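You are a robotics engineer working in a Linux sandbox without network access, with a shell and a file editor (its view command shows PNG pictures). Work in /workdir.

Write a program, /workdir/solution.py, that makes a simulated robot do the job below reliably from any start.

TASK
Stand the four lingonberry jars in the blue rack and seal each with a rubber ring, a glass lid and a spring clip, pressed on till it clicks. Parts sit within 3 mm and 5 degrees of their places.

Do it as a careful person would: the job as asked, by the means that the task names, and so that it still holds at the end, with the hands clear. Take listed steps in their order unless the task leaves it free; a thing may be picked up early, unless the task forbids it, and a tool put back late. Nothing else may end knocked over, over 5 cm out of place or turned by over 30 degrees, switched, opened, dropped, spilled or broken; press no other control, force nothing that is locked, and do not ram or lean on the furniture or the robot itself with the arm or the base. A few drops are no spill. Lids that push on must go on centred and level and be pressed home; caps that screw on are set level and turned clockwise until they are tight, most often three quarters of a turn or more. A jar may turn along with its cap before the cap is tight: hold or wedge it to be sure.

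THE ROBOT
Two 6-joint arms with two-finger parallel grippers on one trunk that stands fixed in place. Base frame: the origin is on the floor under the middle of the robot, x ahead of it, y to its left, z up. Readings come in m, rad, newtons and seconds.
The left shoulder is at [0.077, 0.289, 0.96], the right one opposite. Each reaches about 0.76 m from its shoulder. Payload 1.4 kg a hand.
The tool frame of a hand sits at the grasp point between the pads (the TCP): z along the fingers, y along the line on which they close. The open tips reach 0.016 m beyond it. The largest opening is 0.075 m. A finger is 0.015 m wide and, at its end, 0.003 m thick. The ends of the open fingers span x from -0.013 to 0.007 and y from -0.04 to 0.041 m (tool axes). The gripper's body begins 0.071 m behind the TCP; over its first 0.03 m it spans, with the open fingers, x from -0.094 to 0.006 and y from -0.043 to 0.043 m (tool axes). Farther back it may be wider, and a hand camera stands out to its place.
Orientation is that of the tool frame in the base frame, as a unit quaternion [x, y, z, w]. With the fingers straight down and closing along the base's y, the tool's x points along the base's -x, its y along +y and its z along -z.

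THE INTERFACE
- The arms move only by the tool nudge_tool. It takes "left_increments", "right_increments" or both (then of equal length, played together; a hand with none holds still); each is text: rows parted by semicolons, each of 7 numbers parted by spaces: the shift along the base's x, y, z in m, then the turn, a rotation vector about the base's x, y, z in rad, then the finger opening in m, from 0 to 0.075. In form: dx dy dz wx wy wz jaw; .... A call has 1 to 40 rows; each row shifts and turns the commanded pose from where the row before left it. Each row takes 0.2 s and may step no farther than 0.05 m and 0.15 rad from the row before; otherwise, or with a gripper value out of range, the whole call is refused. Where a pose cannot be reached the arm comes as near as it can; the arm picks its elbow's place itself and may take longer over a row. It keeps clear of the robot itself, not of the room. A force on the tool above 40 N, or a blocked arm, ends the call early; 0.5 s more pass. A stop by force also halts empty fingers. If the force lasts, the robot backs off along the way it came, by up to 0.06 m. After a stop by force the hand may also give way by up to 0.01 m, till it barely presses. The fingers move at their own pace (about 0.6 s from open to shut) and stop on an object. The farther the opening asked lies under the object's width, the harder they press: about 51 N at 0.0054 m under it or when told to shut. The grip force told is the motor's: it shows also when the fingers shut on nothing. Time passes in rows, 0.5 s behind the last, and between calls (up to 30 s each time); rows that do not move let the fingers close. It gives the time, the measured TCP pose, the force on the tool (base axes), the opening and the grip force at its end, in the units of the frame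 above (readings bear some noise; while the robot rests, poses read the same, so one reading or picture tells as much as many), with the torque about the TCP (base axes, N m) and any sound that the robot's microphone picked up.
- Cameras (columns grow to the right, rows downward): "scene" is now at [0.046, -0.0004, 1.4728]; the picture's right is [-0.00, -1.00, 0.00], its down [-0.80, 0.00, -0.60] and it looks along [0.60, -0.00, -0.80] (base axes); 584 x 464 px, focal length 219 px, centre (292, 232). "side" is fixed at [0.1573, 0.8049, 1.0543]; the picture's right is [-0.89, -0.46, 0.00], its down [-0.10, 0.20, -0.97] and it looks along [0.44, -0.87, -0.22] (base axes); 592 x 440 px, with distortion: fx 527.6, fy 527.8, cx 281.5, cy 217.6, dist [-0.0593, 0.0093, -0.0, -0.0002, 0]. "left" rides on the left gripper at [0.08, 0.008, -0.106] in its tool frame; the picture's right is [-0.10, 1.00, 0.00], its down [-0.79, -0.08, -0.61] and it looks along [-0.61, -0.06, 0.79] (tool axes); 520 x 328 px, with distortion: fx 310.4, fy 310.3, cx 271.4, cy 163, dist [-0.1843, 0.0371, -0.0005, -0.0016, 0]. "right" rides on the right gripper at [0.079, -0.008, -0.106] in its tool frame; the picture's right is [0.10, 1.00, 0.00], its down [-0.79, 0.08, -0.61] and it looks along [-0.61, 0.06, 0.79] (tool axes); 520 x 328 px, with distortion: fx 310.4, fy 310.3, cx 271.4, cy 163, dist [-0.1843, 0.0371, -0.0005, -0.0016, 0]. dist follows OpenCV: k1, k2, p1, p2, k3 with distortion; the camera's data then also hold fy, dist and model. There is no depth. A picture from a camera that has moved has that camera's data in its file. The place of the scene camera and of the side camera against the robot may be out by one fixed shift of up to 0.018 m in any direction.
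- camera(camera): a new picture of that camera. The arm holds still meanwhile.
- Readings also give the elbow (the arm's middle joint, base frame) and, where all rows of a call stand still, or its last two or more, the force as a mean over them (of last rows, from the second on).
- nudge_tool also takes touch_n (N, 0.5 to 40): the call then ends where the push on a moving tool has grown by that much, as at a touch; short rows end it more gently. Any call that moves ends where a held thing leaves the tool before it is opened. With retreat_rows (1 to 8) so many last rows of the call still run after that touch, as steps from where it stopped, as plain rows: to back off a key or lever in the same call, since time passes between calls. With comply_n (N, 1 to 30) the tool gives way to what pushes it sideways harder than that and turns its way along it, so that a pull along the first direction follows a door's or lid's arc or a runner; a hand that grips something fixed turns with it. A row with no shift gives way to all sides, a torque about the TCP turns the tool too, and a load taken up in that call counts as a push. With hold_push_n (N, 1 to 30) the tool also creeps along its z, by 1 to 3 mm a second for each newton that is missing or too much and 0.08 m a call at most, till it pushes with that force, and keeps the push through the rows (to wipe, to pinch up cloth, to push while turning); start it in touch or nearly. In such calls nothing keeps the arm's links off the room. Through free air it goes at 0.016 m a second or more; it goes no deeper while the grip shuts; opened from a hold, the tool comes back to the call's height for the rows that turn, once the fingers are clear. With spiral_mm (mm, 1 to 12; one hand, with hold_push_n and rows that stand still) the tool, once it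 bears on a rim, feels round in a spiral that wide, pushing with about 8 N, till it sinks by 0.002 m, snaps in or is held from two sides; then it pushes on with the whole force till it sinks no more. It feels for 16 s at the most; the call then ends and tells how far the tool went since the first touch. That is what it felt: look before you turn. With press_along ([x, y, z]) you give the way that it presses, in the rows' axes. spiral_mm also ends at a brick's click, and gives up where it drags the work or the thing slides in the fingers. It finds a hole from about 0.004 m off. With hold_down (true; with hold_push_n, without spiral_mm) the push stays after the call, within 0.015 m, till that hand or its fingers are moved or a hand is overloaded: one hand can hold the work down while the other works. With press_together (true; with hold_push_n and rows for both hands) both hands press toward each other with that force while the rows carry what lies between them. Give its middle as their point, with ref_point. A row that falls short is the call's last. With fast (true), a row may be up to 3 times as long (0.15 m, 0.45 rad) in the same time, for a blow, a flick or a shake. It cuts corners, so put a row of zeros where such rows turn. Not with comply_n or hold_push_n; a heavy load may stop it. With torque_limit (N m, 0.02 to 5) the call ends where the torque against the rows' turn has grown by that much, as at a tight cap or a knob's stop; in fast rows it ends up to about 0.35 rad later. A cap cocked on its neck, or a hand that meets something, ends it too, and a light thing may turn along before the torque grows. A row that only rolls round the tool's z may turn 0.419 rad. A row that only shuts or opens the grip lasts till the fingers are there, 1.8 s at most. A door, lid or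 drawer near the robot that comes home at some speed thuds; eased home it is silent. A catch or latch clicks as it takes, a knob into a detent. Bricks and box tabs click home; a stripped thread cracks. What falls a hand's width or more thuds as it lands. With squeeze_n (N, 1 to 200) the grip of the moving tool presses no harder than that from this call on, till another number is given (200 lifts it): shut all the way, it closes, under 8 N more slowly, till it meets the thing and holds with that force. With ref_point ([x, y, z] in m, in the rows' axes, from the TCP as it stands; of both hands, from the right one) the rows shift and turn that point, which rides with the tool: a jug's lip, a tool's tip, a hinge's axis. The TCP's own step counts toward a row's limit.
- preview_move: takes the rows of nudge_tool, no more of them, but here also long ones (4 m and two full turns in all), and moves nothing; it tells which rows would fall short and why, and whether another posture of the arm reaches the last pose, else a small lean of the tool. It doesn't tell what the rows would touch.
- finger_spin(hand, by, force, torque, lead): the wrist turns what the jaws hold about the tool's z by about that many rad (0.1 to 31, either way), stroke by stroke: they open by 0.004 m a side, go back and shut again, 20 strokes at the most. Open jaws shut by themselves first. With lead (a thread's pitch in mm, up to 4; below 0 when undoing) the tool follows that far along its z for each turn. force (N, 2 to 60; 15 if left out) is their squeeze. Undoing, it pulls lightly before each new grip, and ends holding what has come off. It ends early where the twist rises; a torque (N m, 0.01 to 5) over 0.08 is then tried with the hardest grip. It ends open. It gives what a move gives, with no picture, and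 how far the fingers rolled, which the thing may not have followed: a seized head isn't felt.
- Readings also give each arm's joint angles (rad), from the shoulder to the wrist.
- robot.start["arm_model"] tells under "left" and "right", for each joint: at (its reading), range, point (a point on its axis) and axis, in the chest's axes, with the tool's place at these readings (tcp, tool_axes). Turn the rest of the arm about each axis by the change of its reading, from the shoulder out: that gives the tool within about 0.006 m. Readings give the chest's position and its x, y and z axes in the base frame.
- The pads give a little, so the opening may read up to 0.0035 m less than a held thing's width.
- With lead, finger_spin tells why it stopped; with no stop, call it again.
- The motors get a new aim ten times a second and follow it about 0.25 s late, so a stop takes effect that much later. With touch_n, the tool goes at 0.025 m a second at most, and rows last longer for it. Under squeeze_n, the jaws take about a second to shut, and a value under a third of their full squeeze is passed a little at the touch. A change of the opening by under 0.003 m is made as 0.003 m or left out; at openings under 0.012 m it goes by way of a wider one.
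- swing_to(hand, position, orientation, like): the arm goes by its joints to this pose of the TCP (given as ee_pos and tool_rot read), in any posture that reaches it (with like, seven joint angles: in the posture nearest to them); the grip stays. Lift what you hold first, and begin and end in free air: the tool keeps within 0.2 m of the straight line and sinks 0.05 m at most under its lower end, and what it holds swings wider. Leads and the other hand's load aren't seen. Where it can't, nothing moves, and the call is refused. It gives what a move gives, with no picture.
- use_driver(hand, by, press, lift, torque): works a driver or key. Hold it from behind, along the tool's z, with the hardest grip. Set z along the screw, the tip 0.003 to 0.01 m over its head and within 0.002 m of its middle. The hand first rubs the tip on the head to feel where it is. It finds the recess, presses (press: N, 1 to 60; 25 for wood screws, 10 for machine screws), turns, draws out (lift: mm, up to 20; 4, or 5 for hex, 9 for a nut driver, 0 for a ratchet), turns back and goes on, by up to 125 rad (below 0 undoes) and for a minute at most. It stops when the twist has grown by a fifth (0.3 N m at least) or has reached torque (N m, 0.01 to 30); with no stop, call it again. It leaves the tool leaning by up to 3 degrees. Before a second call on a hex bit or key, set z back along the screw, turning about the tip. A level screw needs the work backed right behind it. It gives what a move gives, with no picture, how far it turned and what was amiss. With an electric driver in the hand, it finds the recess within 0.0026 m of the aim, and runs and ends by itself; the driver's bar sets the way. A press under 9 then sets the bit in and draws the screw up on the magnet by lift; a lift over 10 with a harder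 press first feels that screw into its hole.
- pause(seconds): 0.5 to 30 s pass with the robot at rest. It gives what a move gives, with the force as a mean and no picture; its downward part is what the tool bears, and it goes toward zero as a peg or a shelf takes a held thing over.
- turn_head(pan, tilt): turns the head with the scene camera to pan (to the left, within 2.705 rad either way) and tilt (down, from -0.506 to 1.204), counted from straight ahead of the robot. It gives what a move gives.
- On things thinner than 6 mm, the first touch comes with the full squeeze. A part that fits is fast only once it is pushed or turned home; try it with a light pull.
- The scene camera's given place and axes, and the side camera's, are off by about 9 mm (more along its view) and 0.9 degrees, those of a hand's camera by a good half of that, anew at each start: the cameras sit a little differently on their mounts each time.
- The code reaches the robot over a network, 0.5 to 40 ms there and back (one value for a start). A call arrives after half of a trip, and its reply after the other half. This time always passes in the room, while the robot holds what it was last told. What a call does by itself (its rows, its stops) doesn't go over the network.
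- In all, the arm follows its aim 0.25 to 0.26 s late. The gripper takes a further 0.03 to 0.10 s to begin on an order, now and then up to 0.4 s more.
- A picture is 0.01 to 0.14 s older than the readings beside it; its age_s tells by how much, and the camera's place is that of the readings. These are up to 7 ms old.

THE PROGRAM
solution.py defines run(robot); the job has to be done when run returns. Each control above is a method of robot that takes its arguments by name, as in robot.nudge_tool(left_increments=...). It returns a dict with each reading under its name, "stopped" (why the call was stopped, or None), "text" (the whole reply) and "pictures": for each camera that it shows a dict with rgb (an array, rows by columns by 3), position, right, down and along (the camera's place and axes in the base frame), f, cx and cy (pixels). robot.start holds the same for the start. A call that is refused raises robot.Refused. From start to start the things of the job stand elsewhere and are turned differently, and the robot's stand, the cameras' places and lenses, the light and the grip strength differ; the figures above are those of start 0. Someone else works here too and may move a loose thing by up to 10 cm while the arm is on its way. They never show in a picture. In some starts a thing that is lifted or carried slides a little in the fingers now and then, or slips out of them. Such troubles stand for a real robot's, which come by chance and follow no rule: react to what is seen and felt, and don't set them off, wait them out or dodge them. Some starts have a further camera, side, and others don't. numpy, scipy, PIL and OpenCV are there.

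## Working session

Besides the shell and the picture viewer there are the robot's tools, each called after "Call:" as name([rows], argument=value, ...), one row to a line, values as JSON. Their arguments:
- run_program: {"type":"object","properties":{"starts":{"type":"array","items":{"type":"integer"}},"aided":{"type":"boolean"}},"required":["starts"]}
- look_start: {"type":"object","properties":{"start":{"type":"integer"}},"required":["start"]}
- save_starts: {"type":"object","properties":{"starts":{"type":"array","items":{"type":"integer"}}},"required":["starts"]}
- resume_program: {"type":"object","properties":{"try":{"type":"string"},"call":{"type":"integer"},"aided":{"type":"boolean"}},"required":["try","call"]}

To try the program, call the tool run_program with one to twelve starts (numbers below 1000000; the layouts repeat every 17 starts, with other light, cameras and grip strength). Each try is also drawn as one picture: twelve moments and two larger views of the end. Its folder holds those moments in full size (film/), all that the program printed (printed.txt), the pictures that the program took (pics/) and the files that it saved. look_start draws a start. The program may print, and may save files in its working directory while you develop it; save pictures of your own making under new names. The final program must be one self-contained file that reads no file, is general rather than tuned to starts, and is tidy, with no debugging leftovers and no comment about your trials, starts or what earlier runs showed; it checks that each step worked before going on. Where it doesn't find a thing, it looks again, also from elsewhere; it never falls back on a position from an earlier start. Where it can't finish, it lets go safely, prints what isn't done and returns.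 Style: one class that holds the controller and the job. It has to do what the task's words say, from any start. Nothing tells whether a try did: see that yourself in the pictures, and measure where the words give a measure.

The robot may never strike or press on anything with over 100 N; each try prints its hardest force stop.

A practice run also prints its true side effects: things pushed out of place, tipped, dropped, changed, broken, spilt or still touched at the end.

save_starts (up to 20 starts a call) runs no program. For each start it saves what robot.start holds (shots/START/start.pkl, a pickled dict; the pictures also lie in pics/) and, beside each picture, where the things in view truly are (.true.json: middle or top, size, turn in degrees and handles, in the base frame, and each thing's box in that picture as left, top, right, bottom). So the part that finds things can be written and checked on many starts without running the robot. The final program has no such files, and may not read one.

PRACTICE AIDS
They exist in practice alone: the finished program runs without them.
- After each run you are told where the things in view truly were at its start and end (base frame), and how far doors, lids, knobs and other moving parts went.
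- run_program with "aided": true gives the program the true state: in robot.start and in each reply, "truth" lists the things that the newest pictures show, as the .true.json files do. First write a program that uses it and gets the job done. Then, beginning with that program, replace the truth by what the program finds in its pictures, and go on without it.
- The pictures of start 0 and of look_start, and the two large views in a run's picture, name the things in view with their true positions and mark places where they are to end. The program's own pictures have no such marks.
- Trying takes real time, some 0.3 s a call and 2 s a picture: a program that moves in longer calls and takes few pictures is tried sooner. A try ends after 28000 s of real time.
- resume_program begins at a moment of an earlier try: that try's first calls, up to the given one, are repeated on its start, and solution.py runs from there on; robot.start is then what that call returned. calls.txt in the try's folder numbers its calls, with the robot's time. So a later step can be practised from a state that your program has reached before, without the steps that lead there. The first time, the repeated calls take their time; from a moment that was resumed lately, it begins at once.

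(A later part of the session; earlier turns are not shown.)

```bash
cd /workdir && cat src/c_arm.py
```

```text
# ---------------------------------------------------------------- the controller and the job

class Preserver:
    def __init__(self, robot):
        self.robot = robot
        self.reading = robot.start
        self.heard = ""
        self.stage = None
        self.rack = None
        self.rack_sightings = []
        self.things = []
        self.pegs = []
        self.vacated = []
        self.unseen = np.zeros(SPOTS.shape[:2])
        self.surveys = 0
        self.wells = [Record(place=place, stack=[], failures=0) for place in well_places()]
        self.arms = [self.make_arm("left", 1), self.make_arm("right", -1)]

    def make_arm(self, name, side):
        arm = Record(name=name, side=side, flaws=np.zeros(15), bias=np.zeros(6), jaw=OPEN, load=None, parked=False,
                     anchored=False)
        position, frame = arm.command = arm.aim = self.measured(arm)
        view = arm.blank = make_view(self.robot.start["pictures"][name])
        arm.mount = (view.origin - position) @ frame, frame.T @ view.axes
        return arm

    # ------------------------------------------------------------ moving

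    def measured(self, arm):
        return np.array(self.reading[arm.name + "_ee_pos"]), from_quaternion(self.reading[arm.name + "_tool_rot"])

    def joints(self, arm):
        return inverse(arm.side, *self.measured(arm))[0]

    def pose(self, arm):
        """Where the tool truly is, as far as the arm's flaws are known."""
        return true_pose(arm.side, self.joints(arm), arm.flaws)

    def opening(self, arm):
        return self.reading[arm.name + "_gripper_width"]

    def motor_angles(self, arm, position, frame):
        q = inverse(arm.side, position - arm.flaws[12:], frame)[0]
        return q - joint_errors(arm.side, q, arm.flaws)

    def slack(self, arm, position, frame):
        """How far, in about rad, a pose lies within the arm's reach; below zero it lies outside."""
        q, stretch = inverse(arm.side, position - arm.flaws[12:], frame)
        q = q - joint_errors(arm.side, q, arm.flaws)
        return min(np.min(q - JOINT_LOW) - 0.04, np.min(JOINT_HIGH - q) - 0.04, 7 * (stretch - 0.007))

    def anchor(self, arm):
        """Rows count from the commanded pose, which no reading tells and which shifts where the arm falls short of it.
        So it is set anew, to where the arm stands, after each stop and each long move."""
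        position, orientation, like = (self.reading[arm.name + key] for key in ("_ee_pos", "_tool_rot", "_joint angles"))
        with suppress(self.robot.Refused):
            self.reading = self.robot.swing_to(hand=arm.name, position=position, orientation=orientation, like=like)
            arm.command, arm.anchored = (np.array(position), from_quaternion(orientation)), not self.reading["stopped"]

    def send(self, arm, targets, jaws=None, **options):
        """Plays one row for each set of motor angles. Tells whether all of them ran."""
        if not arm.anchored:
            self.anchor(arm)
        rows, arm.parked = [], False
        position, frame = arm.command
        for q, jaw in zip(targets, jaws or [arm.jaw] * len(targets)):
            new_position, new_frame = forward(arm.side, q)
            step = np.r_[new_position - position, turn_between(frame, new_frame)]
            parts = int(max(np.linalg.norm(step[:3]) / 0.049, np.linalg.norm(step[3:]) / 0.148)) + 1
            rows += [" ".join(f"{value:.6f}" for value in (*step / parts, jaw))] * parts
            position, frame, arm.jaw = new_position, new_frame, jaw
        for first in range(0, len(rows), 40):
            self.reading = self.robot.nudge_tool(**{arm.name + "_increments": ";".join(rows[first:first + 40])}, **options)
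            self.heard += "".join(line for line in self.reading["text"].splitlines() if line.startswith("heard"))
            if self.reading["stopped"] or "out of reach" in self.reading["text"]:
                arm.command, arm.aim, arm.anchored = self.measured(arm), self.pose(arm), False
                return False
        arm.command = position, frame
        return True

    def grip(self, arm, jaw, force=200):
        return self.send(arm, [inverse(arm.side, *arm.command)[0]], [jaw], squeeze_n=force)

    def line(self, arm, position, frame, step):
        """Motor angles along the straight line from the present aim to a new one."""
        start, start_frame = arm.aim
        rotation = turn_between(start_frame, frame)
        count = int(max(np.linalg.norm(position - start) / step, np.linalg.norm(rotation) / 0.08)) + 1
        arm.aim = position, frame
        return [self.motor_angles(arm, start + (position - start) * share, turn(rotation * share) @ start_frame)
                for share in np.arange(1, count + 1) / count]

    def glide(self, arm, position, frame=None, step=0.005, fade=FADE):
        """A precise straight move. A small dither keeps the joints from sticking, and fades out at the end."""
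        path = self.line(arm, position, arm.aim[1] if frame is None else frame, step)
        shake, sizes = dither(arm.side, path[-1]), (1.15,) * len(path) + fade + (0,)
        path += path[-1:] * (len(sizes) - len(path))
        return self.send(arm, [q + arm.bias + shake * size * (-1) ** i for i, (q, size) in enumerate(zip(path, sizes))])

    def pushed(self, arm, path):
        """The path from the present reading, with each moving joint led by its dead band."""
        lead = np.abs(dither(arm.side, path[0])) * np.clip((path[-1] - path[0]) / 0.002, -1, 1)
        return [q + arm.bias + 0.8 * lead for q in path[1:]]

    def slide(self, arm, shift, step=0.015):
        """A smooth straight move without dither."""
        start = self.motor_angles(arm, *arm.aim)
        return self.send(arm, self.pushed(arm, [start] + self.line(arm, arm.aim[0] + shift, arm.aim[1], step)))

    def slide_to(self, arm, position, frame):
        """A quick straight move."""
        return self.send(arm, [q + arm.bias for q in self.line(arm, position, frame, 0.025)])

    def sweep(self, arm, poses):
        """Motor angles through these poses, even in the joints and short enough for one row each."""
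        corners = [self.motor_angles(arm, *pose) for pose in poses]
        path = []
        for first, second in zip(corners, corners[1:]):
            (start, start_frame), (end, end_frame) = forward(arm.side, first), forward(arm.side, second)
            count = int(max(np.linalg.norm(end - start) / 0.035, np.linalg.norm(turn_between(start_frame, end_frame)) / 0.13,
                            np.abs(second - first).max() / 0.13)) + 1
            path += [first + (second - first) * i / count for i in range(1, count + 1)]
        return path

    def raised(self, arm, pose, height):
        """The pose lifted to at least this height, and drawn toward the arm's own circle as far as needed."""
        position, frame = pose
        position = flat(position) + UP * max(position[2], height)
        outward = unit(flat(position - shoulder(arm.side)))
        inward = outward * np.sign(apart(position, shoulder(arm.side)) - 0.3)
        for back in np.arange(0, 0.15, 0.01):
            if self.slack(arm, position - inward * back, frame) > 0:
                return position - inward * back, frame
        return pose

    def travel(self, arm, position, frame):
        """A quick move through free air, as low as the things on the table allow."""
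        start, goal = arm.aim, (position, frame)
        obstacles = self.obstacles()
        wanted = min([0.025] + [self.room(arm, *pose, obstacles) - 0.002 for pose in (start, goal)])
        options = []
        for height in np.arange(min(start[0][2], position[2]), 1.01, 0.015).tolist() + [1.01]:
            corners = [start, self.raised(arm, start, height), self.raised(arm, goal, height), goal]
            path = self.sweep(arm, corners)
            poses = [true_pose(arm.side, q, arm.flaws) for q in path]
            room = min(self.room(arm, *pose, obstacles)
                       - min(0.025, wanted + 0.5 * min(apart(pose[0], start[0]), apart(pose[0], position)))
                       for pose in poses)
            options.append((room, path))
            if room >= 0:
                break
        arm.aim = goal
        path = max(options, key=lambda option: option[0])[1]
        done = self.send(arm, [q + arm.bias for q in path])
        arm.anchored = False
        return done

    def park(self, arm):
        position = np.array([0.27, 0.46 * arm.side, 0.99])
        arm.parked = arm.parked or self.travel(arm, position, hand_frame(bearing(arm.side, position), 0))

    def make_way(self, arm):
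        """Parks the other arm."""
        self.park(self.arms[arm.side > 0])

    def holds(self, arm):
        if arm.load is None:
            return False
        narrowest, widest = PARTS[arm.load.thing.kind].widths
        return narrowest < self.opening(arm) < widest

    def check(self, arm, done=True):
        """Gives up the present move if the load is gone or the arm was stopped."""
        if arm.load and not self.holds(arm):
            raise RuntimeError(f"the {arm.load.thing.kind} is not in the hand")
        if not done:
            raise RuntimeError(f"the arm was stopped: {self.reading['stopped'] or 'out of reach'}")

    def steady(self, arm, position, frame, tolerance=0.001):
        """Glides to a pose in free air until the readings agree with it. What is left between them is made up for in
        later moves."""
        for _ in range(3):
            self.check(arm, self.glide(arm, position, frame, 0.008))
            lag = self.motor_angles(arm, position, frame) - self.joints(arm)
            arm.bias = np.clip(arm.bias + 0.8 * lag, -0.03, 0.03)
            error = np.linalg.norm((self.pose(arm)[0] - position) * (1, 1, 0.6))
            if error < tolerance:
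                return
        if error > 0.008:
            arm.bias, arm.anchored = np.zeros(6), False
            raise RuntimeError("the arm doesn't get to where it is sent")

    def rise(self, arm, height, step):
        """Lifts the hand straight up, drawing it in where the arm would not reach."""
        self.check(arm, self.slide(arm, UP * 0.02, min(step, 0.012)))
        position = self.raised(arm, arm.aim, arm.aim[0][2] + height - 0.02)[0]
        self.check(arm, self.slide(arm, position - arm.aim[0], step))

    # ------------------------------------------------------------ room for the hand

    def obstacles(self, *without):
        """Upright cylinders (x, y, radius, top) that the hand has to keep clear of, save these things and their pegs."""
        found = [(*shoulder(arm.side)[:2], 0.065, 1.05) for arm in self.arms]
        if self.rack and all(apart(thing.position, self.rack.position) > PLATE_RADIUS for thing in without):
            found.append((*self.rack.position[:2], PLATE_RADIUS, PLATE + 0.034))
        found += [(*peg[:2], 0.024, ON_PUCK + 0.005) for peg in self.pegs
                  if not any(is_on_peg(thing) and apart(thing.position, peg) < 0.03 for thing in without)]
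        without += tuple(arm.load.thing for arm in self.arms if arm.load)
        for thing in self.things:
            if not any(thing is other for other in without):
                points = points_of(thing)
                middle = points.mean(0)
                found.append((*middle[:2], np.linalg.norm((points - middle)[:, :2], axis=1).max(), points[:, 2].max()))
        return np.array(found)

    def room(self, arm, position, frame, obstacles, opening=None):
        """The least gap to the obstacles, the boards and the robot's base plate: of the hand as it is, with its load,
        or of the bare hand at a given opening."""
        points = [HAND] + finger_points(arm.jaw if opening is None else opening)
        if arm.load and opening is None:
            points.append(arm.load.position + BODY[arm.load.thing.kind] @ arm.load.frame.T)
        points = position + np.vstack(points) @ frame.T
        beside = np.linalg.norm(points[:, None, :2] - obstacles[:, :2], axis=2) - obstacles[:, 2]
        gaps = np.maximum(beside, points[:, 2:] - obstacles[:, 3])
        return min(gaps.min(), np.maximum(points[:, 0] - BASE_FRONT, points[:, 2] - BASE_TOP).min(),
                   points[:len(HAND), 2].min() - BOARD)

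    # ------------------------------------------------------------ looking

    def picture(self, arm):
        """A picture of the hand's camera, placed in the room by the arm's true pose."""
        view = make_view(self.robot.camera(camera=arm.name)["pictures"][arm.name])
        view.joints, view.opening = self.joints(arm), self.opening(arm)
        return self.placed(arm, view)

    def placed(self, arm, view):
        position, frame = view.tool = true_pose(arm.side, view.joints, arm.flaws)
        view.origin, view.axes = position + frame @ arm.mount[0], frame @ arm.mount[1]
        view.hidden = np.zeros_like(view.hidden)
        for points in finger_points(view.opening) + [PALM]:
            paint(view.hidden, view, position + points @ frame.T)
        view.hidden = cv2.dilate(view.hidden, np.ones((9, 9), np.uint8))
        return view

    def masked(self, arm, view, things=()):
        """The picture without the robot's base plate, the hand's load and these things."""
        rows, columns = view.hidden.shape
        grid = np.dstack(np.meshgrid(np.arange(4, columns, 8), np.arange(4, rows, 8)))
        plate = on_level(view, grid, min(BASE_TOP - 0.03, view.origin[2]))[..., 0] < BASE_FRONT
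        hidden = cv2.resize(plate.astype(np.uint8), (columns, rows), interpolation=cv2.INTER_NEAREST)
        for thing in things:
            paint(hidden, view, points_of(thing))
        for piece in PIECES[arm.load.thing.kind] if arm.load else ():
            paint(hidden, view, view.tool[0] + (arm.load.position + piece @ arm.load.frame.T) @ view.tool[1].T)
        return changed(view, hidden=view.hidden | cv2.dilate(hidden, np.ones((5, 5), np.uint8)))

    def toward(self, arm, view, place):
        """The picture without the load and the things that stand between the camera and a place."""
        return self.masked(arm, view, [thing for thing in self.things if apart(thing.position, place) > 0.045
                                       and apart(thing.position, view.origin) < apart(place, view.origin)
                                       and not (arm.load and thing is arm.load.thing)])

    def look_near(self, arm, position, frame, points):
        """Takes a picture of some points from near a pose and turned like it, so that the arm's errors are the same."""
        obstacles, options = self.obstacles(), []
        for shift in product((0, 0.04), (0, -0.04, 0.04, -0.075, 0.075), (-0.065, -0.1, -0.135), (0, 0.035)):
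            look = self.raised(arm, (position + frame @ shift[:3] + UP * shift[3], frame), 0)
            if self.slack(arm, *look) > 0:
                view = self.placed(arm, changed(arm.blank, joints=self.motor_angles(arm, *look), opening=arm.jaw))
                view = self.toward(arm, view, points.mean(0))
                options.append((8 * np.linalg.norm(look[0] - position) - 2.5 * in_sight(view, project(view, points)).mean()
                                - 100 * min(self.room(arm, *look, obstacles), 0.022), look))
        if not options:
            raise RuntimeError("there is no place to look from")
        look = min(options, key=lambda option: option[0])[1]
        self.check(arm, self.travel(arm, *look))
        self.steady(arm, *look, np.inf)
        return self.picture(arm)

    def vantage(self, arm, target, distance, yaw, lean):
        """The pose from which the target shows above the fingertips in the hand's picture."""
        frame = hand_frame(bearing(arm.side, target) + yaw, lean)
        origin, axes = arm.mount
        return target - frame @ (origin + distance * unit(axes[:, 2] - 0.22 * axes[:, 1])), frame

    def look_at(self, arm, target, distance, yaw=0.0, lean=0.0, lowest=0.86):
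        """Takes a picture of a place, from as near to the wished yaw and lean as the arm can get."""
        self.make_way(arm)
        options = []
        obstacles = self.obstacles()
        for more_yaw in np.arange(-90, 91, 15) * DEG:
            for more_lean in np.arange(-30, 41, 5) * DEG:
                for farther in (0, 0.03, 0.06, 0.1):
                    position, frame = self.vantage(arm, target, distance + farther, yaw + more_yaw, lean + more_lean)
                    cost = abs(more_yaw) + 2 * abs(more_lean) + 8 * farther
                    if position[2] >= lowest and self.slack(arm, position, frame) > 0:
                        options.append((cost, position, frame))
        for _, position, frame in sorted(options, key=lambda option: option[0]):
            eye = position + frame @ arm.mount[0]
            edge = eye[0] + (target[0] - 0.05 - eye[0]) * max(eye[2] - BASE_TOP, 0) / (eye[2] - target[2])
            if edge > BASE_FRONT and self.room(arm, position, frame, obstacles) > 0.03:
                self.travel(arm, position, frame)
                self.grip(arm, arm.jaw)
                return self.picture(arm)
        return None

    # ------------------------------------------------------------ calibration

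    def find_fingers(self, arm, views):
        """Finds how the camera truly sits on the hand, from where the open fingers show."""
        view = changed(views[0], rgb=np.max([view.rgb for view in views], 0), origin=arm.mount[0], axes=arm.mount[1],
                       hidden=np.zeros_like(views[0].hidden))
        found = align([view], finger_outline(OPEN), np.zeros(3), np.eye(3), [0.008] * 6, (40, 30, 20, 14, 8, 5, 3, 2, 2))
        if found.fit > 0.6:
            arm.mount = (view.origin - found.position) @ found.frame, found.frame.T @ view.axes
        return found.fit > 0.6

    def calibrate(self):
        """Fits both arms' flaws, and the rack's place, to all sightings of the rack."""
        def rack_pose(x):
            return np.array([x[30], x[31], PLATE]), turn(UP * x[32])

        def residual(x):
            rack, rack_frame = rack_pose(x)
            errors = []
            for arm, q, offset, relative in self.rack_sightings:
                position, frame = true_pose(arm.side, q, x[:15] if arm.side > 0 else x[15:30])
                camera = frame @ arm.mount[1]
                seen = turn(UP * round(turn_between(camera @ relative, rack_frame)[2] / (np.pi / 2)) * np.pi / 2)
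                seen = seen @ camera @ relative
                errors += [(position + frame @ arm.mount[0] + camera @ offset - rack) / MM,
                           np.cross(rack_frame.T, seen.T).sum(0) / 2 / 0.004]
            return np.concatenate(errors)

        spread = np.r_[np.tile([0.03] * 6 + [0.05] * 6 + [0.005] * 3, 2), 1, 1, 1]
        x = np.r_[self.arms[0].flaws, self.arms[1].flaws, self.rack.position[:2], turn_between(np.eye(3), self.rack.frame)[2]]
        for scale in (30, 5, 1, 1):
            x = solve(residual, x, spread, scale, 1)
        self.rack.position, self.rack.frame = rack_pose(x)
        for arm, flaws in zip(self.arms, (x[:15], x[15:30])):
            aim = self.motor_angles(arm, *arm.aim)
            arm.flaws = flaws
            arm.aim = true_pose(arm.side, aim, flaws)

    def learn_arm(self, arm):
        """Looks at the rack from several postures to learn how far the arm truly lies from its readings."""
        fingers_found, views, count = False, [], 0
        postures = [(0, 0, 0.33), (45, -10, 0.3), (-45, 10, 0.3), (0, 25, 0.33), (0, -15, 0.3), (20, 10, 0.36), (-20, 0, 0.36),
                    (30, -15, 0.4), (-30, 15, 0.4), (60, 10, 0.33), (-60, -10, 0.33)]
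        for yaw, lean, distance in postures:
            view = self.look_at(arm, self.rack.position, distance, yaw * DEG, lean * DEG, 0.88 if count else 0.92)
            if view is None:
                continue
            views.append(view)
            if len(views) <= 3 or not fingers_found:
                fingers_found = self.find_fingers(arm, views)
            found = find_rack(self.placed(arm, view), self.rack.position)
            if found:
                if not self.rack_sightings:
                    self.rack.frame = turn(UP * turn_between(np.eye(3), found.frame)[2])
                self.rack_sightings.append((arm, view.joints, (found.position - view.origin) @ view.axes,
                                            view.axes.T @ found.frame))
                self.calibrate()
                count += 1
            if count >= 4 and fingers_found:
                return
        if count < 2 or not fingers_found:
            raise RuntimeError(f"the {arm.name} hand's camera doesn't show the rack and the fingers well enough")

    def spot_rack(self):
        """Finds the rack's rough place with the head's camera."""
        for pan, tilt in ((0, 1.05), (0.3, 1.2), (-0.3, 1.2), (0, 0.85)):
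            self.reading = self.robot.turn_head(pan=pan, tilt=tilt)
            middle = blue_disc(make_view(self.robot.camera(camera="scene")["pictures"]["scene"]), X * 0.4, 0.45)
            if middle is not None:
                self.rack = Record(position=middle, frame=np.eye(3))
                return
        raise RuntimeError("the rack can't be seen")
```

```bash
cd /workdir && cat src/d_find.py src/d_plan.py
```

```text
    # ------------------------------------------------------------ knowing where things are

    def loose(self, kind):
        return [thing for thing in self.things if thing.kind == kind and thing.well is None]

    def forget(self, thing):
        self.things = [other for other in self.things if other is not thing]

    def fitted(self):
        return [thing for well in self.wells for thing in well.stack]

    def all_fitted(self, kind):
        return sum(thing.kind == kind for thing in self.fitted()) == len(self.wells)

    def on_rack(self, place):
        return apart(place, self.rack.position) < PLATE_RADIUS + 0.01

    def notice(self, arm, view):
        """Adds the loose parts that a picture shows to those already known. On the rack, where much looks like a part,
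        only the kind that is being fitted is looked for."""
        view = self.masked(arm, view, self.fitted())
        self.unseen[well_shown(view)] *= 0.1
        for kind in ("ring", "lid", "jar", "clip"):
            if self.all_fitted(kind):
                continue
            for place in suspects(view, kind)[:8]:
                pixel = project(view, place)
                taken = [middle_of(thing) for thing in self.things if thing.kind != kind and sureness(thing) > 0.2]
                if (self.on_rack(place) and kind != self.stage) or any(
                        apart(on_level(view, pixel, middle[2]), middle) < 0.03 for middle in taken):
                    continue
                found = locate(view, kind, resting_poses(kind, place), 0.03 if kind == "jar" else 0.012, 4)
                if is_credible(view, found) and TABLE - 0.02 < found.position[2] < TABLE + 0.045:
                    if kind == "ring" and not self.on_rack(place):
                        found.position = on_level(view, project(view, found.position), ON_PUCK)
                    self.remember(found)

    def remember(self, found):
        """Of two sightings in one place, the surer one stands."""
        same = [thing for thing in self.things
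                if apart(middle_of(thing), middle_of(found)) < (0.045 if thing.kind == found.kind else 0.03)]
        if all(thing.well is None and sureness(found) > sureness(thing) for thing in same):
            for thing in same:
                self.forget(thing)
            self.things.append(changed(found, well=None, tried=[], missed=False, clicked=False))
            self.update(self.things[-1], found)

    def update(self, thing, found):
        thing.position, thing.frame, thing.score = found.position, found.frame, found.score
        if thing.kind == "ring":
            self.pegs = [peg for peg in self.pegs if apart(peg, thing.position) > 0.04] + [peg_of(thing)] * is_on_peg(thing)

    def sight_again(self, arm, view, thing, radius):
        """Fits a loose part near where it is known to be. Tells whether it is there."""
        view = self.toward(arm, view, thing.position)
        found = locate(view, thing.kind, [(thing.position, thing.frame)] + resting_poses(thing.kind, middle_of(thing)), radius)
        if is_credible(view, found):
            self.update(thing, at_rest([view], found, (TABLE, BOARD, ON_PUCK) if thing.kind == "ring" else (TABLE, BOARD)))
        return is_credible(view, found)

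    def expect(self, place, reach):
        """Marks the table round a place as worth searching."""
        self.unseen += np.exp(-(np.linalg.norm((SPOTS - place)[..., :2], axis=2) / reach) ** 2)

    def lose(self, thing):
        """Gives up a part's known place, and looks for it round there."""
        self.forget(thing)
        self.expect(middle_of(thing), 0.11)
        self.search([thing.kind], 3)

    def survey(self):
        """Looks at that part of the table where an unknown part is most likely to lie, each time from another side."""
        likely = cv2.GaussianBlur(self.unseen, (0, 0), 2, borderType=cv2.BORDER_CONSTANT)
        spot = SPOTS.reshape(-1, 3)[likely.argmax()]
        arm = min(self.arms, key=lambda arm: apart(spot, shoulder(arm.side)) + bool(arm.load))
        self.surveys += 1
        self.unseen[np.linalg.norm(SPOTS - spot, axis=2) < 0.08] *= 0.7
        target = np.maximum(spot - 0.03 * unit(flat(spot - shoulder(arm.side))), (0.25, -1, 0))
        view = self.look_at(arm, target, 0.36, (0, 15, -15)[self.surveys % 3] * DEG, -15 * DEG, 0.9)
        if view:
            self.notice(arm, view)

    def look_for(self, arm, thing):
        """Looks at a loose part from above, and tells whether it is there. If not, the table round its place is searched."""
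        view = self.look_at(arm, middle_of(thing), 0.25, 0, -10 * DEG)
        if view and self.sight_again(arm, view, thing, 0.025):
            return True
        self.lose(thing)
        return False

    def search(self, kinds, looks):
        """Looks round until there is a part of these kinds for each well, or this many pictures are taken."""
        for _ in range(looks):
            if any(sum(thing.kind == kind for thing in self.things) < len(self.wells) for kind in kinds):
                self.survey()

    def look_again(self, kind):
        """Checks the loose parts of a kind and whatever seems to stand in their way, and searches the whole table."""
        places = [middle_of(thing) for thing in self.loose(kind)]
        for thing in list(self.things):
            if thing.well is None and any(apart(middle_of(thing), place) < 0.1 for place in places):
                thing.missed = True
                self.look_for(min(self.arms, key=lambda arm: apart(thing.position, shoulder(arm.side))), thing)
        self.expect(self.rack.position, 0.5)
        self.search([kind], 16)

    def seat(self, well, kind):
        return flat(self.rack.position + self.rack.frame @ well.place) + UP * PARTS[kind].seat

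    def move_rack(self, position, frame):
        """Takes the rack, and what stands in it, to be at this pose."""
        self.rack.position, self.rack.frame = flat(position) + UP * PLATE, levelled(frame)
        for well in self.wells:
            for thing in well.stack:
                thing.position = self.seat(well, thing.kind)

    def sight_rack(self, arm, view):
        """Fits the rack near where it is known to stand, or gives None."""
        view = self.masked(arm, view, self.fitted())
        _, position, frame = slide_over(view, rack_outline, [(self.rack.position, self.rack.frame)], 0.015)[0]
        found = align([view], rack_outline, position, frame, UPRIGHT, (6, 4, 3, 2, 2))
        return found if found.fit > 0.6 and found.seen > 35 else None

    def sight_jar(self, arm, view, well):
        """Fits the jar in a well, with what is already on it, or gives None."""
        outline, seat = stack_outline(max(len(well.stack), 1)), self.seat(well, "jar")
        view = self.toward(arm, view, seat)
        guess = slide_over(view, outline, [(seat, np.eye(3))], 0.02)[0][1]
        found = fit_part([view], "jar", guess, np.eye(3), [0.005, 0.005, 0.0005, 0.003, 0.003, 0.001], outline)
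        return found if found.score > PARTS["jar"].shown + 5 * apart(found.position, seat) else None

    def whole_outline(self, eye):
        """The outline of the rack with whatever stands in it."""
        curves = rack_outline(eye)
        for well in self.wells:
            place = well.place + UP * (PARTS["jar"].seat - PLATE)
            if well.stack:
                curves += [(points + place, *rest) for points, *rest in stack_outline(len(well.stack))(eye - place)]
        return curves

    def sight_moved_rack(self, view):
        """Fits the rack and its jars anywhere near where they were, or gives None."""
        poses = [(self.rack.position + (x, y, 0), self.rack.frame @ turn(UP * yaw))
                 for x, y, yaw in product((-0.07, 0, 0.07), (-0.07, 0, 0.07), np.arange(-40, 41, 5) * DEG)]
        options = []
        for _, position, frame in slide_over(view, self.whole_outline, poses, 0.045)[:4]:
            poses = [(position, frame @ turn(UP * yaw)) for yaw in np.arange(-6, 7, 1.5) * DEG]
            options.append(slide_over(view, self.whole_outline, poses, 0.012)[0])
        found = align([view], self.whole_outline, *max(options, key=lambda option: option[0])[1:], UPRIGHT, (4, 3, 2, 2))
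        return found if agreement([view], self.whole_outline, found.position, found.frame) > 0.3 else None

    def find_rack_again(self):
        """Finds the rack anew, as it may have been moved. A free hand does the looking."""
        arm = min(self.arms, key=lambda arm: 2 * bool(arm.load) + arm.parked)
        for distance, yaw in ((0.38, 0), (0.42, 35), (0.42, -35)):
            view = self.look_at(arm, self.rack.position, distance, yaw * DEG, -10 * DEG, 0.94)
            found = view and self.sight_moved_rack(view)
            if found:
                self.move_rack(found.position, found.frame)
                return True
        return False

    # ------------------------------------------------------------ planning

    def pose_cost(self, arm, position, frame, obstacles, opening):
        """How awkward a tool pose is: near the arm's limits, near other things, or near the card behind the rack."""
        slack = min(self.slack(arm, position, frame), self.slack(arm, position + UP * 0.035, frame))
        if slack < 0:
            return np.inf
        cramp = max(0.02 - self.room(arm, position, frame, obstacles, opening), 0)
        tips = position + np.vstack([points[5:8] for points in finger_points(opening)]) @ frame.T
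        body = position + HAND @ frame.T
        behind = np.max(body[:, 0] - 0.2 * (body[:, 2] - TABLE)) - max(self.rack.position[0] + 0.14, position[0] + 0.03)
        return (2 * max(1 - slack / 0.2, 0) ** 2 + (cramp / 0.01) ** 2 + 100 * max(cramp - 0.018, 0) / 0.01
                + (max(TABLE - 0.004 - tips[:, 2].min(), 0) / 0.002) ** 2 + (max(behind, 0) / 0.03) ** 2)

    def best_yaw(self, arm, place, pose_at, obstacles, opening, dislike=lambda yaw: 0):
        """The least cost of the pose `pose_at(yaw)` near this place, and its yaw."""
        best = (np.inf, 0.0)
        if apart(place, shoulder(arm.side)) < 0.72:
            for offset in sorted(np.arange(-120, 121, 15) * DEG, key=abs):
                yaw = bearing(arm.side, place) + offset
                cost = 0.5 * offset ** 2 + dislike(yaw)
                if cost < best[0]:
                    best = min(best, (cost + self.pose_cost(arm, *pose_at(yaw), obstacles, opening), yaw))
        return best

    def take_pose(self, thing, yaw, lean, side):
        """The grasp on a part. A ring that is stuck on its peg is taken as it will hang once it has been loosened."""
        position, frame = hanging(peg_of(thing), -side * across(yaw)) if is_stuck(thing) else (thing.position, thing.frame)
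        return grasp_pose(PARTS[thing.kind].tips, position, frame[:, 2], yaw, lean, side)

    def take_options(self, arm, thing):
        """For each way to hold a part, the cost and the yaw of the best grasp. Yaws already tried cost more."""
        if is_lying(thing):
            return [(self.lying_grasp(arm, thing)[0], 0.0)] * len(LEANS)

        def dislike(yaw, side):
            cost = sum(max(np.cos(2 * (yaw - old)), 0) for old in thing.tried)
            if side and not is_level(thing.frame) and not is_stuck(thing):
                below_top = 1 + side * across(yaw) @ unit(flat(thing.frame[:, 2]))
                cost += 8 * below_top ** 2 + 100 * (below_top > 0.55)
            return cost

        obstacles = self.obstacles(thing, *self.beneath(thing))
        return [self.best_yaw(arm, thing.position, lambda yaw: self.take_pose(thing, yaw, lean, side), obstacles,
                              PARTS[thing.kind].approach, lambda yaw: dislike(yaw, side))
                for side, lean in product(PARTS[thing.kind].sides, LEANS)]

    def beneath(self, thing):
        return [other for other in self.fitted() if apart(other.position, thing.position) < 0.03]

    def in_the_way(self, kind, well):
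        return [thing for thing in self.loose(kind) if apart(middle_of(thing), self.seat(well, kind)) < 0.06]

    def put_options(self, arm, kind, well):
        part, seat = PARTS[kind], self.seat(well, kind)
        obstacles = self.obstacles(*well.stack, *self.in_the_way(kind, well))
        return [self.best_yaw(arm, seat, lambda yaw: grasp_pose(part.tips, seat, UP, yaw, lean, side), obstacles, part.approach)
                for side, lean in product(part.sides, LEANS)]

    def best_move(self, arm, thing, well, takes, puts):
        blocked = any(other is not thing for other in self.in_the_way(thing.kind, well))
        moves = [Record(arm=arm, thing=thing, well=well, yaw=take[1], lean=lean, side=side,
                        cost=min(take[0] + put[0] + ((lean - 8 * DEG) / (20 * DEG)) ** 2 + 1e4 * blocked, 1e4))
                 for take, put, (side, lean) in zip(takes, puts, product(PARTS[thing.kind].sides, LEANS))]
        return min(moves, key=lambda move: move.cost)

    def next_move(self, kind, wells):
        """Shares the loose parts of a kind out among these wells, and gives the move that should come first."""
        things = sorted(self.loose(kind), key=lambda thing: 0.05 * len(thing.tried) - thing.score - self.on_rack(thing.position))
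        things = things[:len(wells)]
        puts = [[self.put_options(arm, kind, well) for arm in self.arms] for well in wells]
        moves = []
        for thing in things:
            takes = [self.take_options(arm, thing) for arm in self.arms]
            moves.append([min((self.best_move(arm, thing, well, *options) for arm, *options in zip(self.arms, takes, put)),
                              key=lambda move: move.cost) for well, put in zip(wells, puts)])
        shares = [[row[i] for row, i in zip(moves, order)] for order in permutations(range(len(wells)), len(things))]
        share = [move for move in min(shares, key=lambda share: sum(move.cost for move in share)) if move.cost < AWKWARD]
        return min(share, default=None, key=lambda move: 2 * move.arm.parked + 0.3 * move.cost + 0.4 * len(move.thing.tried)
                   + 5 * is_lying(move.thing) - 8 * apart(self.seat(move.well, kind), shoulder(move.arm.side)))

    def lying_grasp(self, arm, jar):
        """The cost and the pose of the best grasp across the flange of a jar that lies on its side. As the jar swings
        up, the flange creeps toward the fingertips and the jar's foot, so it is taken as deep as the table allows."""
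        axis, obstacles, best = jar.frame[:, 2], self.obstacles(jar), (np.inf, None)
        options = [((lean / (25 * DEG)) ** 2 + (roll / (15 * DEG)) ** 2 + (skew / (8 * DEG)) ** 2,
                    turn(axis * roll) @ hand_frame(np.arctan2(axis[1], axis[0]) + way + skew, lean))
                   for way in (0, np.pi) for skew in np.array([-16, -8, 0, 8, 16]) * DEG
                   for lean in np.arange(-30, 46, 7.5) * DEG for roll in np.arange(-30, 31, 6) * DEG]
        for cost, frame in sorted(options, key=lambda option: option[0]):
            if cost < best[0]:
                position = top_of(jar) - flat(axis) * 0.004 - frame @ PIVOT
                lowest = tips_height(position, frame) - abs(frame[2, 1]) * OPEN / 2
                shallow = max(top_of(jar)[2] - 0.026 - lowest, 0) / -frame[2, 2]
                pose = position - frame[:, 2] * shallow, frame
                cost += (shallow / 0.005) ** 2 + self.pose_cost(arm, *pose, obstacles, OPEN)
                best = min(best, (cost, pose), key=lambda option: option[0])
        return best

    def free_place(self, arm):
        """The cost, place and yaw for standing the load on the table within easy reach. The table is known to be even
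        where the load or a jar has been; other places may lie across a board's edge, and cost more."""
        origin, obstacles = middle_of(arm.load.thing), self.obstacles()
        nearer = [origin + turn(UP * bearing(arm.side, origin)) @ (-back, aside, 0)
                  for back, aside in product(np.arange(0, 0.25, 0.04), (-0.08, -0.04, 0, 0.04, 0.08))]
        options = [(np.inf, None, 0.0)]
        for place, doubt in [(place, 0) for place in [origin] + self.vacated] + [
                (place, 3 + 5 * apart(place, origin)) for place in nearer
                if min(origin[0], 0.38) <= place[0] <= origin[0] and abs(place[1]) <= max(abs(origin[1]), 0.45)]:
            if np.all(np.linalg.norm(obstacles[:, :2] - place[:2], axis=1) - obstacles[:, 2] > 0.04):
                place = flat(place) + UP * BOARD
                cost, yaw = self.put_cost(arm, place, obstacles)
                options.append((cost + doubt + (max(apart(place, shoulder(arm.side)) - 0.5, 0) / 0.05) ** 2, place, yaw))
        return min(options, key=lambda option: option[0])

    def pinch_pose(self, arms, place, tips, along, obstacles):
        """The best arm and pose for a pinch across something round, as nearly as may be along this direction."""
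        options = []
        for arm, lean in product(arms, LEANS):
            cost, yaw = self.best_yaw(arm, place, lambda yaw: grasp_pose(tips, place, UP, yaw, lean), obstacles, OPEN,
                                      lambda yaw: 8 * (1 - (across(yaw) @ along) ** 2))
            options.append((cost + (lean / (20 * DEG)) ** 2 + arm.parked, arm, *grasp_pose(tips, place, UP, yaw, lean)))
        cost, arm, position, frame = min(options, key=lambda option: option[0])
        if cost > AWKWARD:
            raise RuntimeError("there is no good way to pinch the ring")
        return arm, position, frame

    def put_pose(self, arm, seat, yaw):
        """The tool pose that holds the load level on this seat."""
        frame = turn(UP * yaw) @ FINGERS_DOWN @ tilt_to(-arm.load.frame[:, 2]).T
        return seat - frame @ arm.load.position, frame

    def put_cost(self, arm, seat, obstacles):
        """The least cost of holding the load level on this seat, and the yaw for it."""
        return self.best_yaw(arm, seat, lambda yaw: self.put_pose(arm, seat, yaw), obstacles, PARTS[arm.load.thing.kind].approach)
```

```bash
cd /workdir && cat src/d_take.py src/d_zput.py
```

```text
    # ------------------------------------------------------------ taking a part

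    def plan_again(self, move):
        """Plans the grasp for where the part is now known to be, and gives its pose."""
        arm, thing = move.arm, move.thing
        if is_lying(thing):
            cost, pose = self.lying_grasp(arm, thing)
        else:
            best = self.best_move(arm, thing, move.well, self.take_options(arm, thing), self.put_options(arm, thing.kind, move.well))
            move.yaw, move.lean, move.side = best.yaw, best.lean, best.side
            cost, pose = best.cost, self.take_pose(thing, move.yaw, move.lean, move.side)
        if cost > AWKWARD and is_on_peg(thing) and not is_stuck(thing):
            thing.missed = True
            return self.plan_again(move)
        if cost > AWKWARD:
            raise RuntimeError(f"there is no good way to take the {thing.kind}")
        return pose

    def look_over(self, arm, thing, pose):
        """Looks at a loose part from just over a grasp or, failing that, from above."""
        arm.jaw = OPEN
        if is_lying(thing) or not self.sight_again(arm, self.look_near(arm, *pose, points_of(thing)), thing, 0.02):
            if not self.look_for(arm, thing):
                raise RuntimeError(f"the {thing.kind} is not where it was")

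    def close_look(self, move):
        """Looks at the part until the picture and the planned grasp agree. Gives the grasp's pose."""
        thing, pose = move.thing, self.plan_again(move)
        for _ in range(3):
            self.look_over(move.arm, thing, pose)
            earlier, pose = pose, self.plan_again(move)
            if is_stuck(thing) or (np.linalg.norm(pose[0] - earlier[0]) < 0.02
                                   and np.linalg.norm(turn_between(earlier[1], pose[1])) < 22 * DEG):
                break
        return pose

    def reach_over(self, arm, position, frame, opening, depth):
        """Brings the hand to a pose but for this much along the fingers."""
        arm.jaw = opening
        over = self.raised(arm, (position - frame[:, 2] * depth, frame), 0)[0]
        if np.linalg.norm(turn_between(arm.aim[1], frame)) > 5 * DEG or apart(arm.aim[0], over) > 0.03:
            self.check(arm, self.travel(arm, *self.raised(arm, (over - frame[:, 2] * 0.015, frame), 0)))
        self.steady(arm, over, frame, 0.002)

    def reach_in(self, arm, position):
        """Brings the fingers round something, first sideways and then along their own length."""
        start, along = arm.aim[0], arm.aim[1][:, 2]
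        over = position + along * ((start - position) @ along)
        if np.linalg.norm(over - start) > 0.002:
            self.glide(arm, over, fade=FADE[-2:])
        self.check(arm, self.glide(arm, position, fade=FADE[2:]))
        if np.linalg.norm(self.pose(arm)[0] - position) > 0.0145:
            raise RuntimeError("something is in the fingers' way")

    def aim_again(self, arm, thing):
        """Looks at a part from just over the grasp. Gives how far it lies from where it was thought to be, or None."""
        view = self.picture(arm)
        _, position, frame = slide_over(view, OUTLINE[thing.kind], [(thing.position, thing.frame)], 0.012)[0]
        found = fit_part([view], thing.kind, position, frame, [0.005, 0.005, 0.0005, 0.01, 0.01, 0.05])
        if found.score < PARTS[thing.kind].shown or not has_colour(view, found):
            return None
        shift = flat(top_of(found) - top_of(thing))
        thing.position = thing.position + shift
        return shift

    def pinch_lightly(self, arm):
        """Closes the fingers on a ring till they press with a few newtons."""
        opening = RING_PINCH
        for _ in range(4):
            self.grip(arm, opening + 0.0035)
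            self.grip(arm, opening)
            force = self.reading[arm.name + "_grasp_force"]
            if 0.7 < force < 6.5:
                break
            if force < 30:
                opening += 0.0002 * np.sign(force - 3)

    def loosen(self, move):
        """Lifts a ring off its seat and leaves it hanging aslant on the peg, so that a finger gets inside it.
        The ring is rigid round the peg and soft above it, and only a light pinch gets it from one to the other."""
        def pinch():
            along = low if tilt_of(ring.frame) < HANG - 10 * DEG else unit(flat(ring.frame[:, 2]))
            return self.pinch_pose([arm], peg_of(ring), -0.012, along, self.obstacles(ring))[1:]

        arm, ring, low = move.arm, move.thing, -move.side * across(move.yaw)
        position, frame = pinch()
        self.look_over(arm, ring, (position + UP * 0.012, frame))
        if not is_stuck(ring):
            return
        position, frame = pinch()
        low = frame[:, 1] * np.sign(frame[:, 1] @ (low - 3 * flat(ring.frame[:, 2])))
        self.reach_over(arm, position, frame, OPEN, 0.024)
        self.reach_in(arm, position)
        self.pinch_lightly(arm)
        self.slide(arm, UP * 0.012, 0.0021)
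        self.slide(arm, UP * (position[2] + 0.021 - arm.aim[0][2]), 0.003)
        self.slide(arm, low * HANG_SHIFT, 0.0031)
        self.grip(arm, OPEN)
        self.slide(arm, UP * 0.015)
        (ring.position, ring.frame), ring.missed = hanging(peg_of(ring), low), False

    def take(self, move):
        """Picks a part up. A jar that lies on its side is only stood up."""
        arm, thing, part = move.arm, move.thing, PARTS[move.thing.kind]
        self.make_way(arm)
        for _ in range(4):
            if is_stuck(thing):
                self.loosen(move)
            position, frame = self.close_look(move)
            if not is_stuck(thing):
                break
        thing.tried.append(move.yaw)
        if is_stuck(thing):
            raise RuntimeError("the ring doesn't come off its seat")
        self.reach_over(arm, position, frame, part.approach, part.hover + 0.01)
        shift = self.aim_again(arm, thing)
        if shift is None and len(thing.tried) % 2:
            raise RuntimeError(f"the {thing.kind} is not where it was")
        thing.missed = True
        self.reach_in(arm, position if shift is None else position + shift)
        position, frame = self.pose(arm)
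        offset = (thing.position - position) @ frame
        self.grip(arm, 0, 5 if is_lying(thing) else part.force)
        arm.load = Record(thing=thing, position=offset * (1, abs(move.side), 1), frame=frame.T @ thing.frame,
                          grasp=(position, frame))
        self.check(arm)
        if thing.kind == "clip":
            self.grip(arm, 0)
        if is_lying(thing):
            self.rise(arm, 0.08, 0.007)
            return self.stand_up(arm)
        self.rise(arm, 0.05, 0.02)
        self.see_load(arm, self.picture(arm), 0, 42 if thing.kind == "jar" else 10)
        thing.missed = False
        if thing.kind == "jar" and is_level(thing.frame):
            self.vacated.append(thing.position)

    def see_load(self, arm, view, margin=0.05, swing=10):
        """Finds how the load lies in the hand. It stays between the pads, but may have slid there, and swung by so
        many degrees. A new pose has to fit the picture better than the known one by a margin."""
        def rating(found):
            aside = 0 if kind == "ring" else max(abs(top_of(found)[1]) - 0.002, 0)
            beyond = max(found.position[2] + found.frame[2, 2] * BODY[kind][:, 2].max() - FINGER[5, 2], 0)
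            return found.score - min(10 * np.linalg.norm(top_of(found) - top_of(known)), 0.1) - 20 * (aside + beyond)

        load, kind = arm.load, arm.load.thing.kind
        self.check(arm)
        tool, tool_frame = view.tool
        rolls, outline = np.array(PARTS[kind].rolls) * DEG, held_jar_outline if kind == "jar" else OUTLINE[kind]
        spread = [0.004, 0.003, 0.004, rolls.max() / 3, 0.1, 0.05] if rolls.any() else [0.004, 0.001, 0.004, 0.02, 0.1, 0.05]
        pitches = np.linspace(-swing, swing, 2 * (swing // 7) + 1) * DEG
        turns = [turn(Y * pitch) @ turn(X * roll) for pitch, roll in product(pitches, rolls)]
        pivot = top_of(changed(load, kind=kind)) if kind == "jar" else PAD
        poses = [(tool + tool_frame @ (pivot + each @ (load.position - pivot)) - UP * drop, tool_frame @ each @ load.frame)
                 for each, drop in product(turns, (-0.006, 0, 0.005, 0.01))]
        in_hand = changed(view, origin=arm.mount[0], axes=arm.mount[1])
        options = [fit_part([in_hand], kind, (position - tool) @ tool_frame, tool_frame.T @ frame, spread, outline)
                   for _, position, frame in slide_over(view, outline, poses, 0.008)[:2 + 2 * len(rolls)]]
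        options.append(fit_part([in_hand], kind, load.position, load.frame, spread, outline))
        known = fit_part([in_hand], kind, load.position, load.frame, [1e-5] * 6, outline)
        found = max(options, key=rating)
        if found.score > max(0.6 * PARTS[kind].sure, known.score + margin * (3 if kind == "ring" else 1)):
            load.position, load.frame = found.position, found.frame
        return changed(found, known=known.score)

    def stand_up(self, arm):
        """A jar that is held lightly by its flange swings until friction stops it, some way off upright. Turning the
        hand on beyond that sets how it hangs in the hand; then a firm grip keeps it so. It is stood on the table, which
        forgives more tilt than a well does, to be taken from there like the others."""
        jar = arm.load.thing
        for turns in range(4):
            self.see_load(arm, self.picture(arm), 0, 112)
            held_at = np.arctan2(-arm.load.frame[0, 2], -arm.load.frame[2, 2])
            if turns == 3 or (-15 * DEG < held_at < 40 * DEG and self.free_place(arm)[0] < 8):
                break
            position, frame = self.pose(arm)
            lag = abs(np.arcsin(frame @ arm.load.frame[:, 2] @ unit(np.cross(frame[:, 1], UP))))
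            wound = np.clip(20 * DEG - lag * np.sign(held_at - 20 * DEG), -35 * DEG, 50 * DEG)
            position = flat(shoulder(arm.side)) + 0.4 * unit(flat(position - shoulder(arm.side))) + UP * 0.91
            poses = [(position, hand_frame(bearing(arm.side, position), lean)) for lean in np.linspace(wound, 15 * DEG, 10)]
            self.check(arm, self.travel(arm, *max(poses, key=lambda pose: min(self.slack(arm, *pose), 0))))
        self.grip(arm, 0, PARTS["jar"].force)
        self.see_load(arm, self.picture(arm), 0, 42)
        cost, place, yaw = self.free_place(arm)
        if cost > AWKWARD:
            raise RuntimeError("there is no place to stand the jar on")
        self.set_down(arm, *self.put_pose(arm, place, yaw))
        jar.tried = []

    # ------------------------------------------------------------ putting a part in its place

    def sight_seat(self, arm, view, well):
        """Where the load's seat is as seen in this picture, or None."""
        kind = arm.load.thing.kind
        if kind != "jar":
            jar = self.sight_jar(arm, view, well)
            return jar and jar.position + UP * (PARTS[kind].seat - PARTS["jar"].seat)
        rack = self.sight_rack(arm, view)
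        if rack:
            self.move_rack(rack.position, rack.frame)
        return rack and rack.position + rack.frame @ well.place + UP * (PARTS["jar"].seat - PLATE)

    def find_seat(self, arm, well):
        """Looks at a well from near the pose that puts the load there. Gives the seat and the yaw for that pose."""
        kind = arm.load.thing.kind
        for _ in range(3):
            self.make_way(arm)
            seat = self.seat(well, kind)
            cost, yaw = self.put_cost(arm, seat, self.obstacles(*well.stack))
            if cost > AWKWARD:
                raise RuntimeError(f"the {kind} can't be brought to its place as it lies in the hand")
            position, frame = self.put_pose(arm, seat, yaw)
            if kind == "jar":
                rims = [self.seat(each, kind) + circle(8, RIM_OUTER, 0.01) for each in self.wells + [well] if not each.stack]
                lean = min(angle_between(-UP, frame[:, 2]), 10 * DEG)
                view = self.look_near(arm, position + UP * 0.03, hand_frame(yaw, lean), np.vstack(rims))
            else:
                view = self.look_near(arm, position, frame, flat(seat) + cylinder(0.029, 0.77, 0.82))
            self.see_load(arm, view)
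            seat = self.sight_seat(arm, view, well)
            if seat is not None:
                return seat, yaw
            self.find_rack_again()
        raise RuntimeError(f"the place for the {kind} can't be seen")

    def lower(self, arm, position, frame, seat):
        """Brings the load down from over its seat, and tells whether it got there. Fingertips that reach below the load
        stop it that much higher. A ring is held just over the jar's neck, where the inner finger would land."""
        part = PARTS[arm.load.thing.kind]
        overhang = max(seat[2] - tips_height(position, frame), 0)
        if arm.load.thing.kind == "ring":
            self.steady(arm, position + UP * (NECK_TOP - part.seat + overhang + 0.002), frame, 0.0007)
            return True
        self.steady(arm, position + UP * (part.hover - 0.008), frame)
        self.check(arm, self.glide(arm, position - UP * 0.005, step=0.004, fade=FADE[-2:]))
        reached = self.pose(arm)[0]
        return reached[2] - position[2] < max(part.caught, overhang + 0.003) and apart(reached, position) < 0.012

    def put(self, arm, well):
        """Sets the load on its seat and lets go. Where it is caught on the way down, it is lifted and tried a little
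        to one side."""
        def seated():
            pose = self.put_pose(arm, seat, yaw)
            if self.room(arm, *pose, self.obstacles(*well.stack), part.approach) < -0.004:
                raise RuntimeError(f"the {thing.kind} has turned too far in the hand")
            return pose

        thing, part = arm.load.thing, PARTS[arm.load.thing.kind]
        self.heard = ""
        seat, yaw = self.find_seat(arm, well)
        position, frame = seated()
        self.check(arm, self.travel(arm, *self.raised(arm, (position, frame), position[2] + part.hover + 0.015)))
        for aside in (0 * X, 0 * X, X, -X, Y, -Y):
            self.steady(arm, position + UP * part.hover, frame, 0.002)
            view = self.picture(arm)
            self.see_load(arm, view)
            seen = self.sight_seat(arm, view, well)
            if seen is not None and apart(seen, seat) < 0.007:
                seat = seen
            position, frame = seated()
            if self.lower(arm, position + turn(UP * yaw) @ aside * 0.6 * min(part.caught, 0.007), frame, seat):
                break
            self.check(arm, self.slide(arm, UP * (position[2] + part.hover - arm.aim[0][2])))
        else:
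            raise RuntimeError(f"the {thing.kind} doesn't go down onto its seat")
        if thing.kind == "clip":
            self.press(arm)
        thing.position, thing.frame = seat, levelled(self.pose(arm)[1] @ arm.load.frame)
        self.let_go(arm, part.approach)
        thing.clicked = "snap" in self.heard

    def press(self, arm):
        """Pushes straight down, each time harder, until the clip clicks. Each joint is commanded as far beyond its angle
        as the push bends it, and eased off before the call ends, or the arm would count as blocked."""
        for force in range(12, 50, 4):
            q, ramp = self.joints(arm), list(range(4, force, 4))
            bend, shake = -pad_moves(arm.side, q)[:, 2] / STIFFNESS, dither(arm.side, q)
            path = [q + arm.bias + bend * push + shake * (-1) ** i for i, push in enumerate(ramp + [force] * 4 + ramp[::-1])]
            if "snap" in self.heard or not self.send(arm, path):
                break
        self.send(arm, [self.joints(arm) + arm.bias])
        arm.aim = self.pose(arm)

    def let_go(self, arm, opening):
        """Opens the hand and draws it back."""
        arm.load = None
        self.grip(arm, opening)
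        arm.aim = self.pose(arm)
        back = unit(UP - arm.aim[1][:, 2])
        self.slide(arm, self.raised(arm, (arm.aim[0] + back * 0.03, arm.aim[1]), 0)[0] - arm.aim[0], 0.012)
        arm.jaw = OPEN

    def set_down(self, arm, position, frame):
        """Lowers the hand from over this pose, step by step, till the table bears the load, and lets go."""
        thing = arm.load.thing
        self.check(arm, self.travel(arm, *self.raised(arm, (position, frame), position[2] + 0.04)))
        self.steady(arm, position + UP * 0.02, frame, 0.002)
        for height in np.arange(0.008, -0.025, -0.005):
            done = self.glide(arm, position + UP * height, fade=FADE[-2:])
            if not done or self.pose(arm)[0][2] > position[2] + height + 0.004:
                break
        position, frame = self.pose(arm)
        thing.position, thing.frame = position + frame @ arm.load.position, frame @ arm.load.frame
        self.let_go(arm, PARTS[thing.kind].approach)

    def put_back(self, arm):
        """Sets the load down where it came from: level if the arm can do that, or else as the hand stood when it took it."""
        self.make_way(arm)
        thing = arm.load.thing
        place = flat(middle_of(thing)) + UP * (BOARD if is_lying(thing) else thing.position[2])
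        cost, yaw = self.put_cost(arm, place, self.obstacles(thing, *self.beneath(thing)))
        position, frame = self.put_pose(arm, place, yaw) if cost < AWKWARD else arm.load.grasp
        lowest = ((arm.load.position + BODY[thing.kind] @ arm.load.frame.T) @ frame[2]).min()
        self.set_down(arm, flat(position) + UP * (place[2] - lowest), frame)

    def centre(self, well, thing):
        """A ring or lid that has come down on the jar's neck drops round it when it is pinched together with the flange.
        The fingers go down clear of both. Gives the arm that did it."""
        place, low = self.seat(well, "ring"), flat(thing.frame[:, 2])
        arm, position, frame = self.pinch_pose(self.arms, place, -0.007, unit(low), self.obstacles(thing, *well.stack))
        self.make_way(arm)
        self.reach_over(arm, position, frame, OPEN, 0.042)
        view = self.picture(arm)
        found = locate(view, thing.kind, seated_poses(thing.kind, self.seat(well, thing.kind)), 0.02)
        jar = self.sight_jar(arm, self.masked(arm, view, [found]) if thing.kind == "lid" else view, well)
        middle = jar.position if jar else found.position
        position = position + flat(middle - place)
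        self.reach_in(arm, position + flat(found.position - middle) / 2)
        self.glide(arm, position, fade=FADE[-2:])
        self.grip(arm, 0, 10)
        self.let_go(arm, OPEN)
        return arm
```

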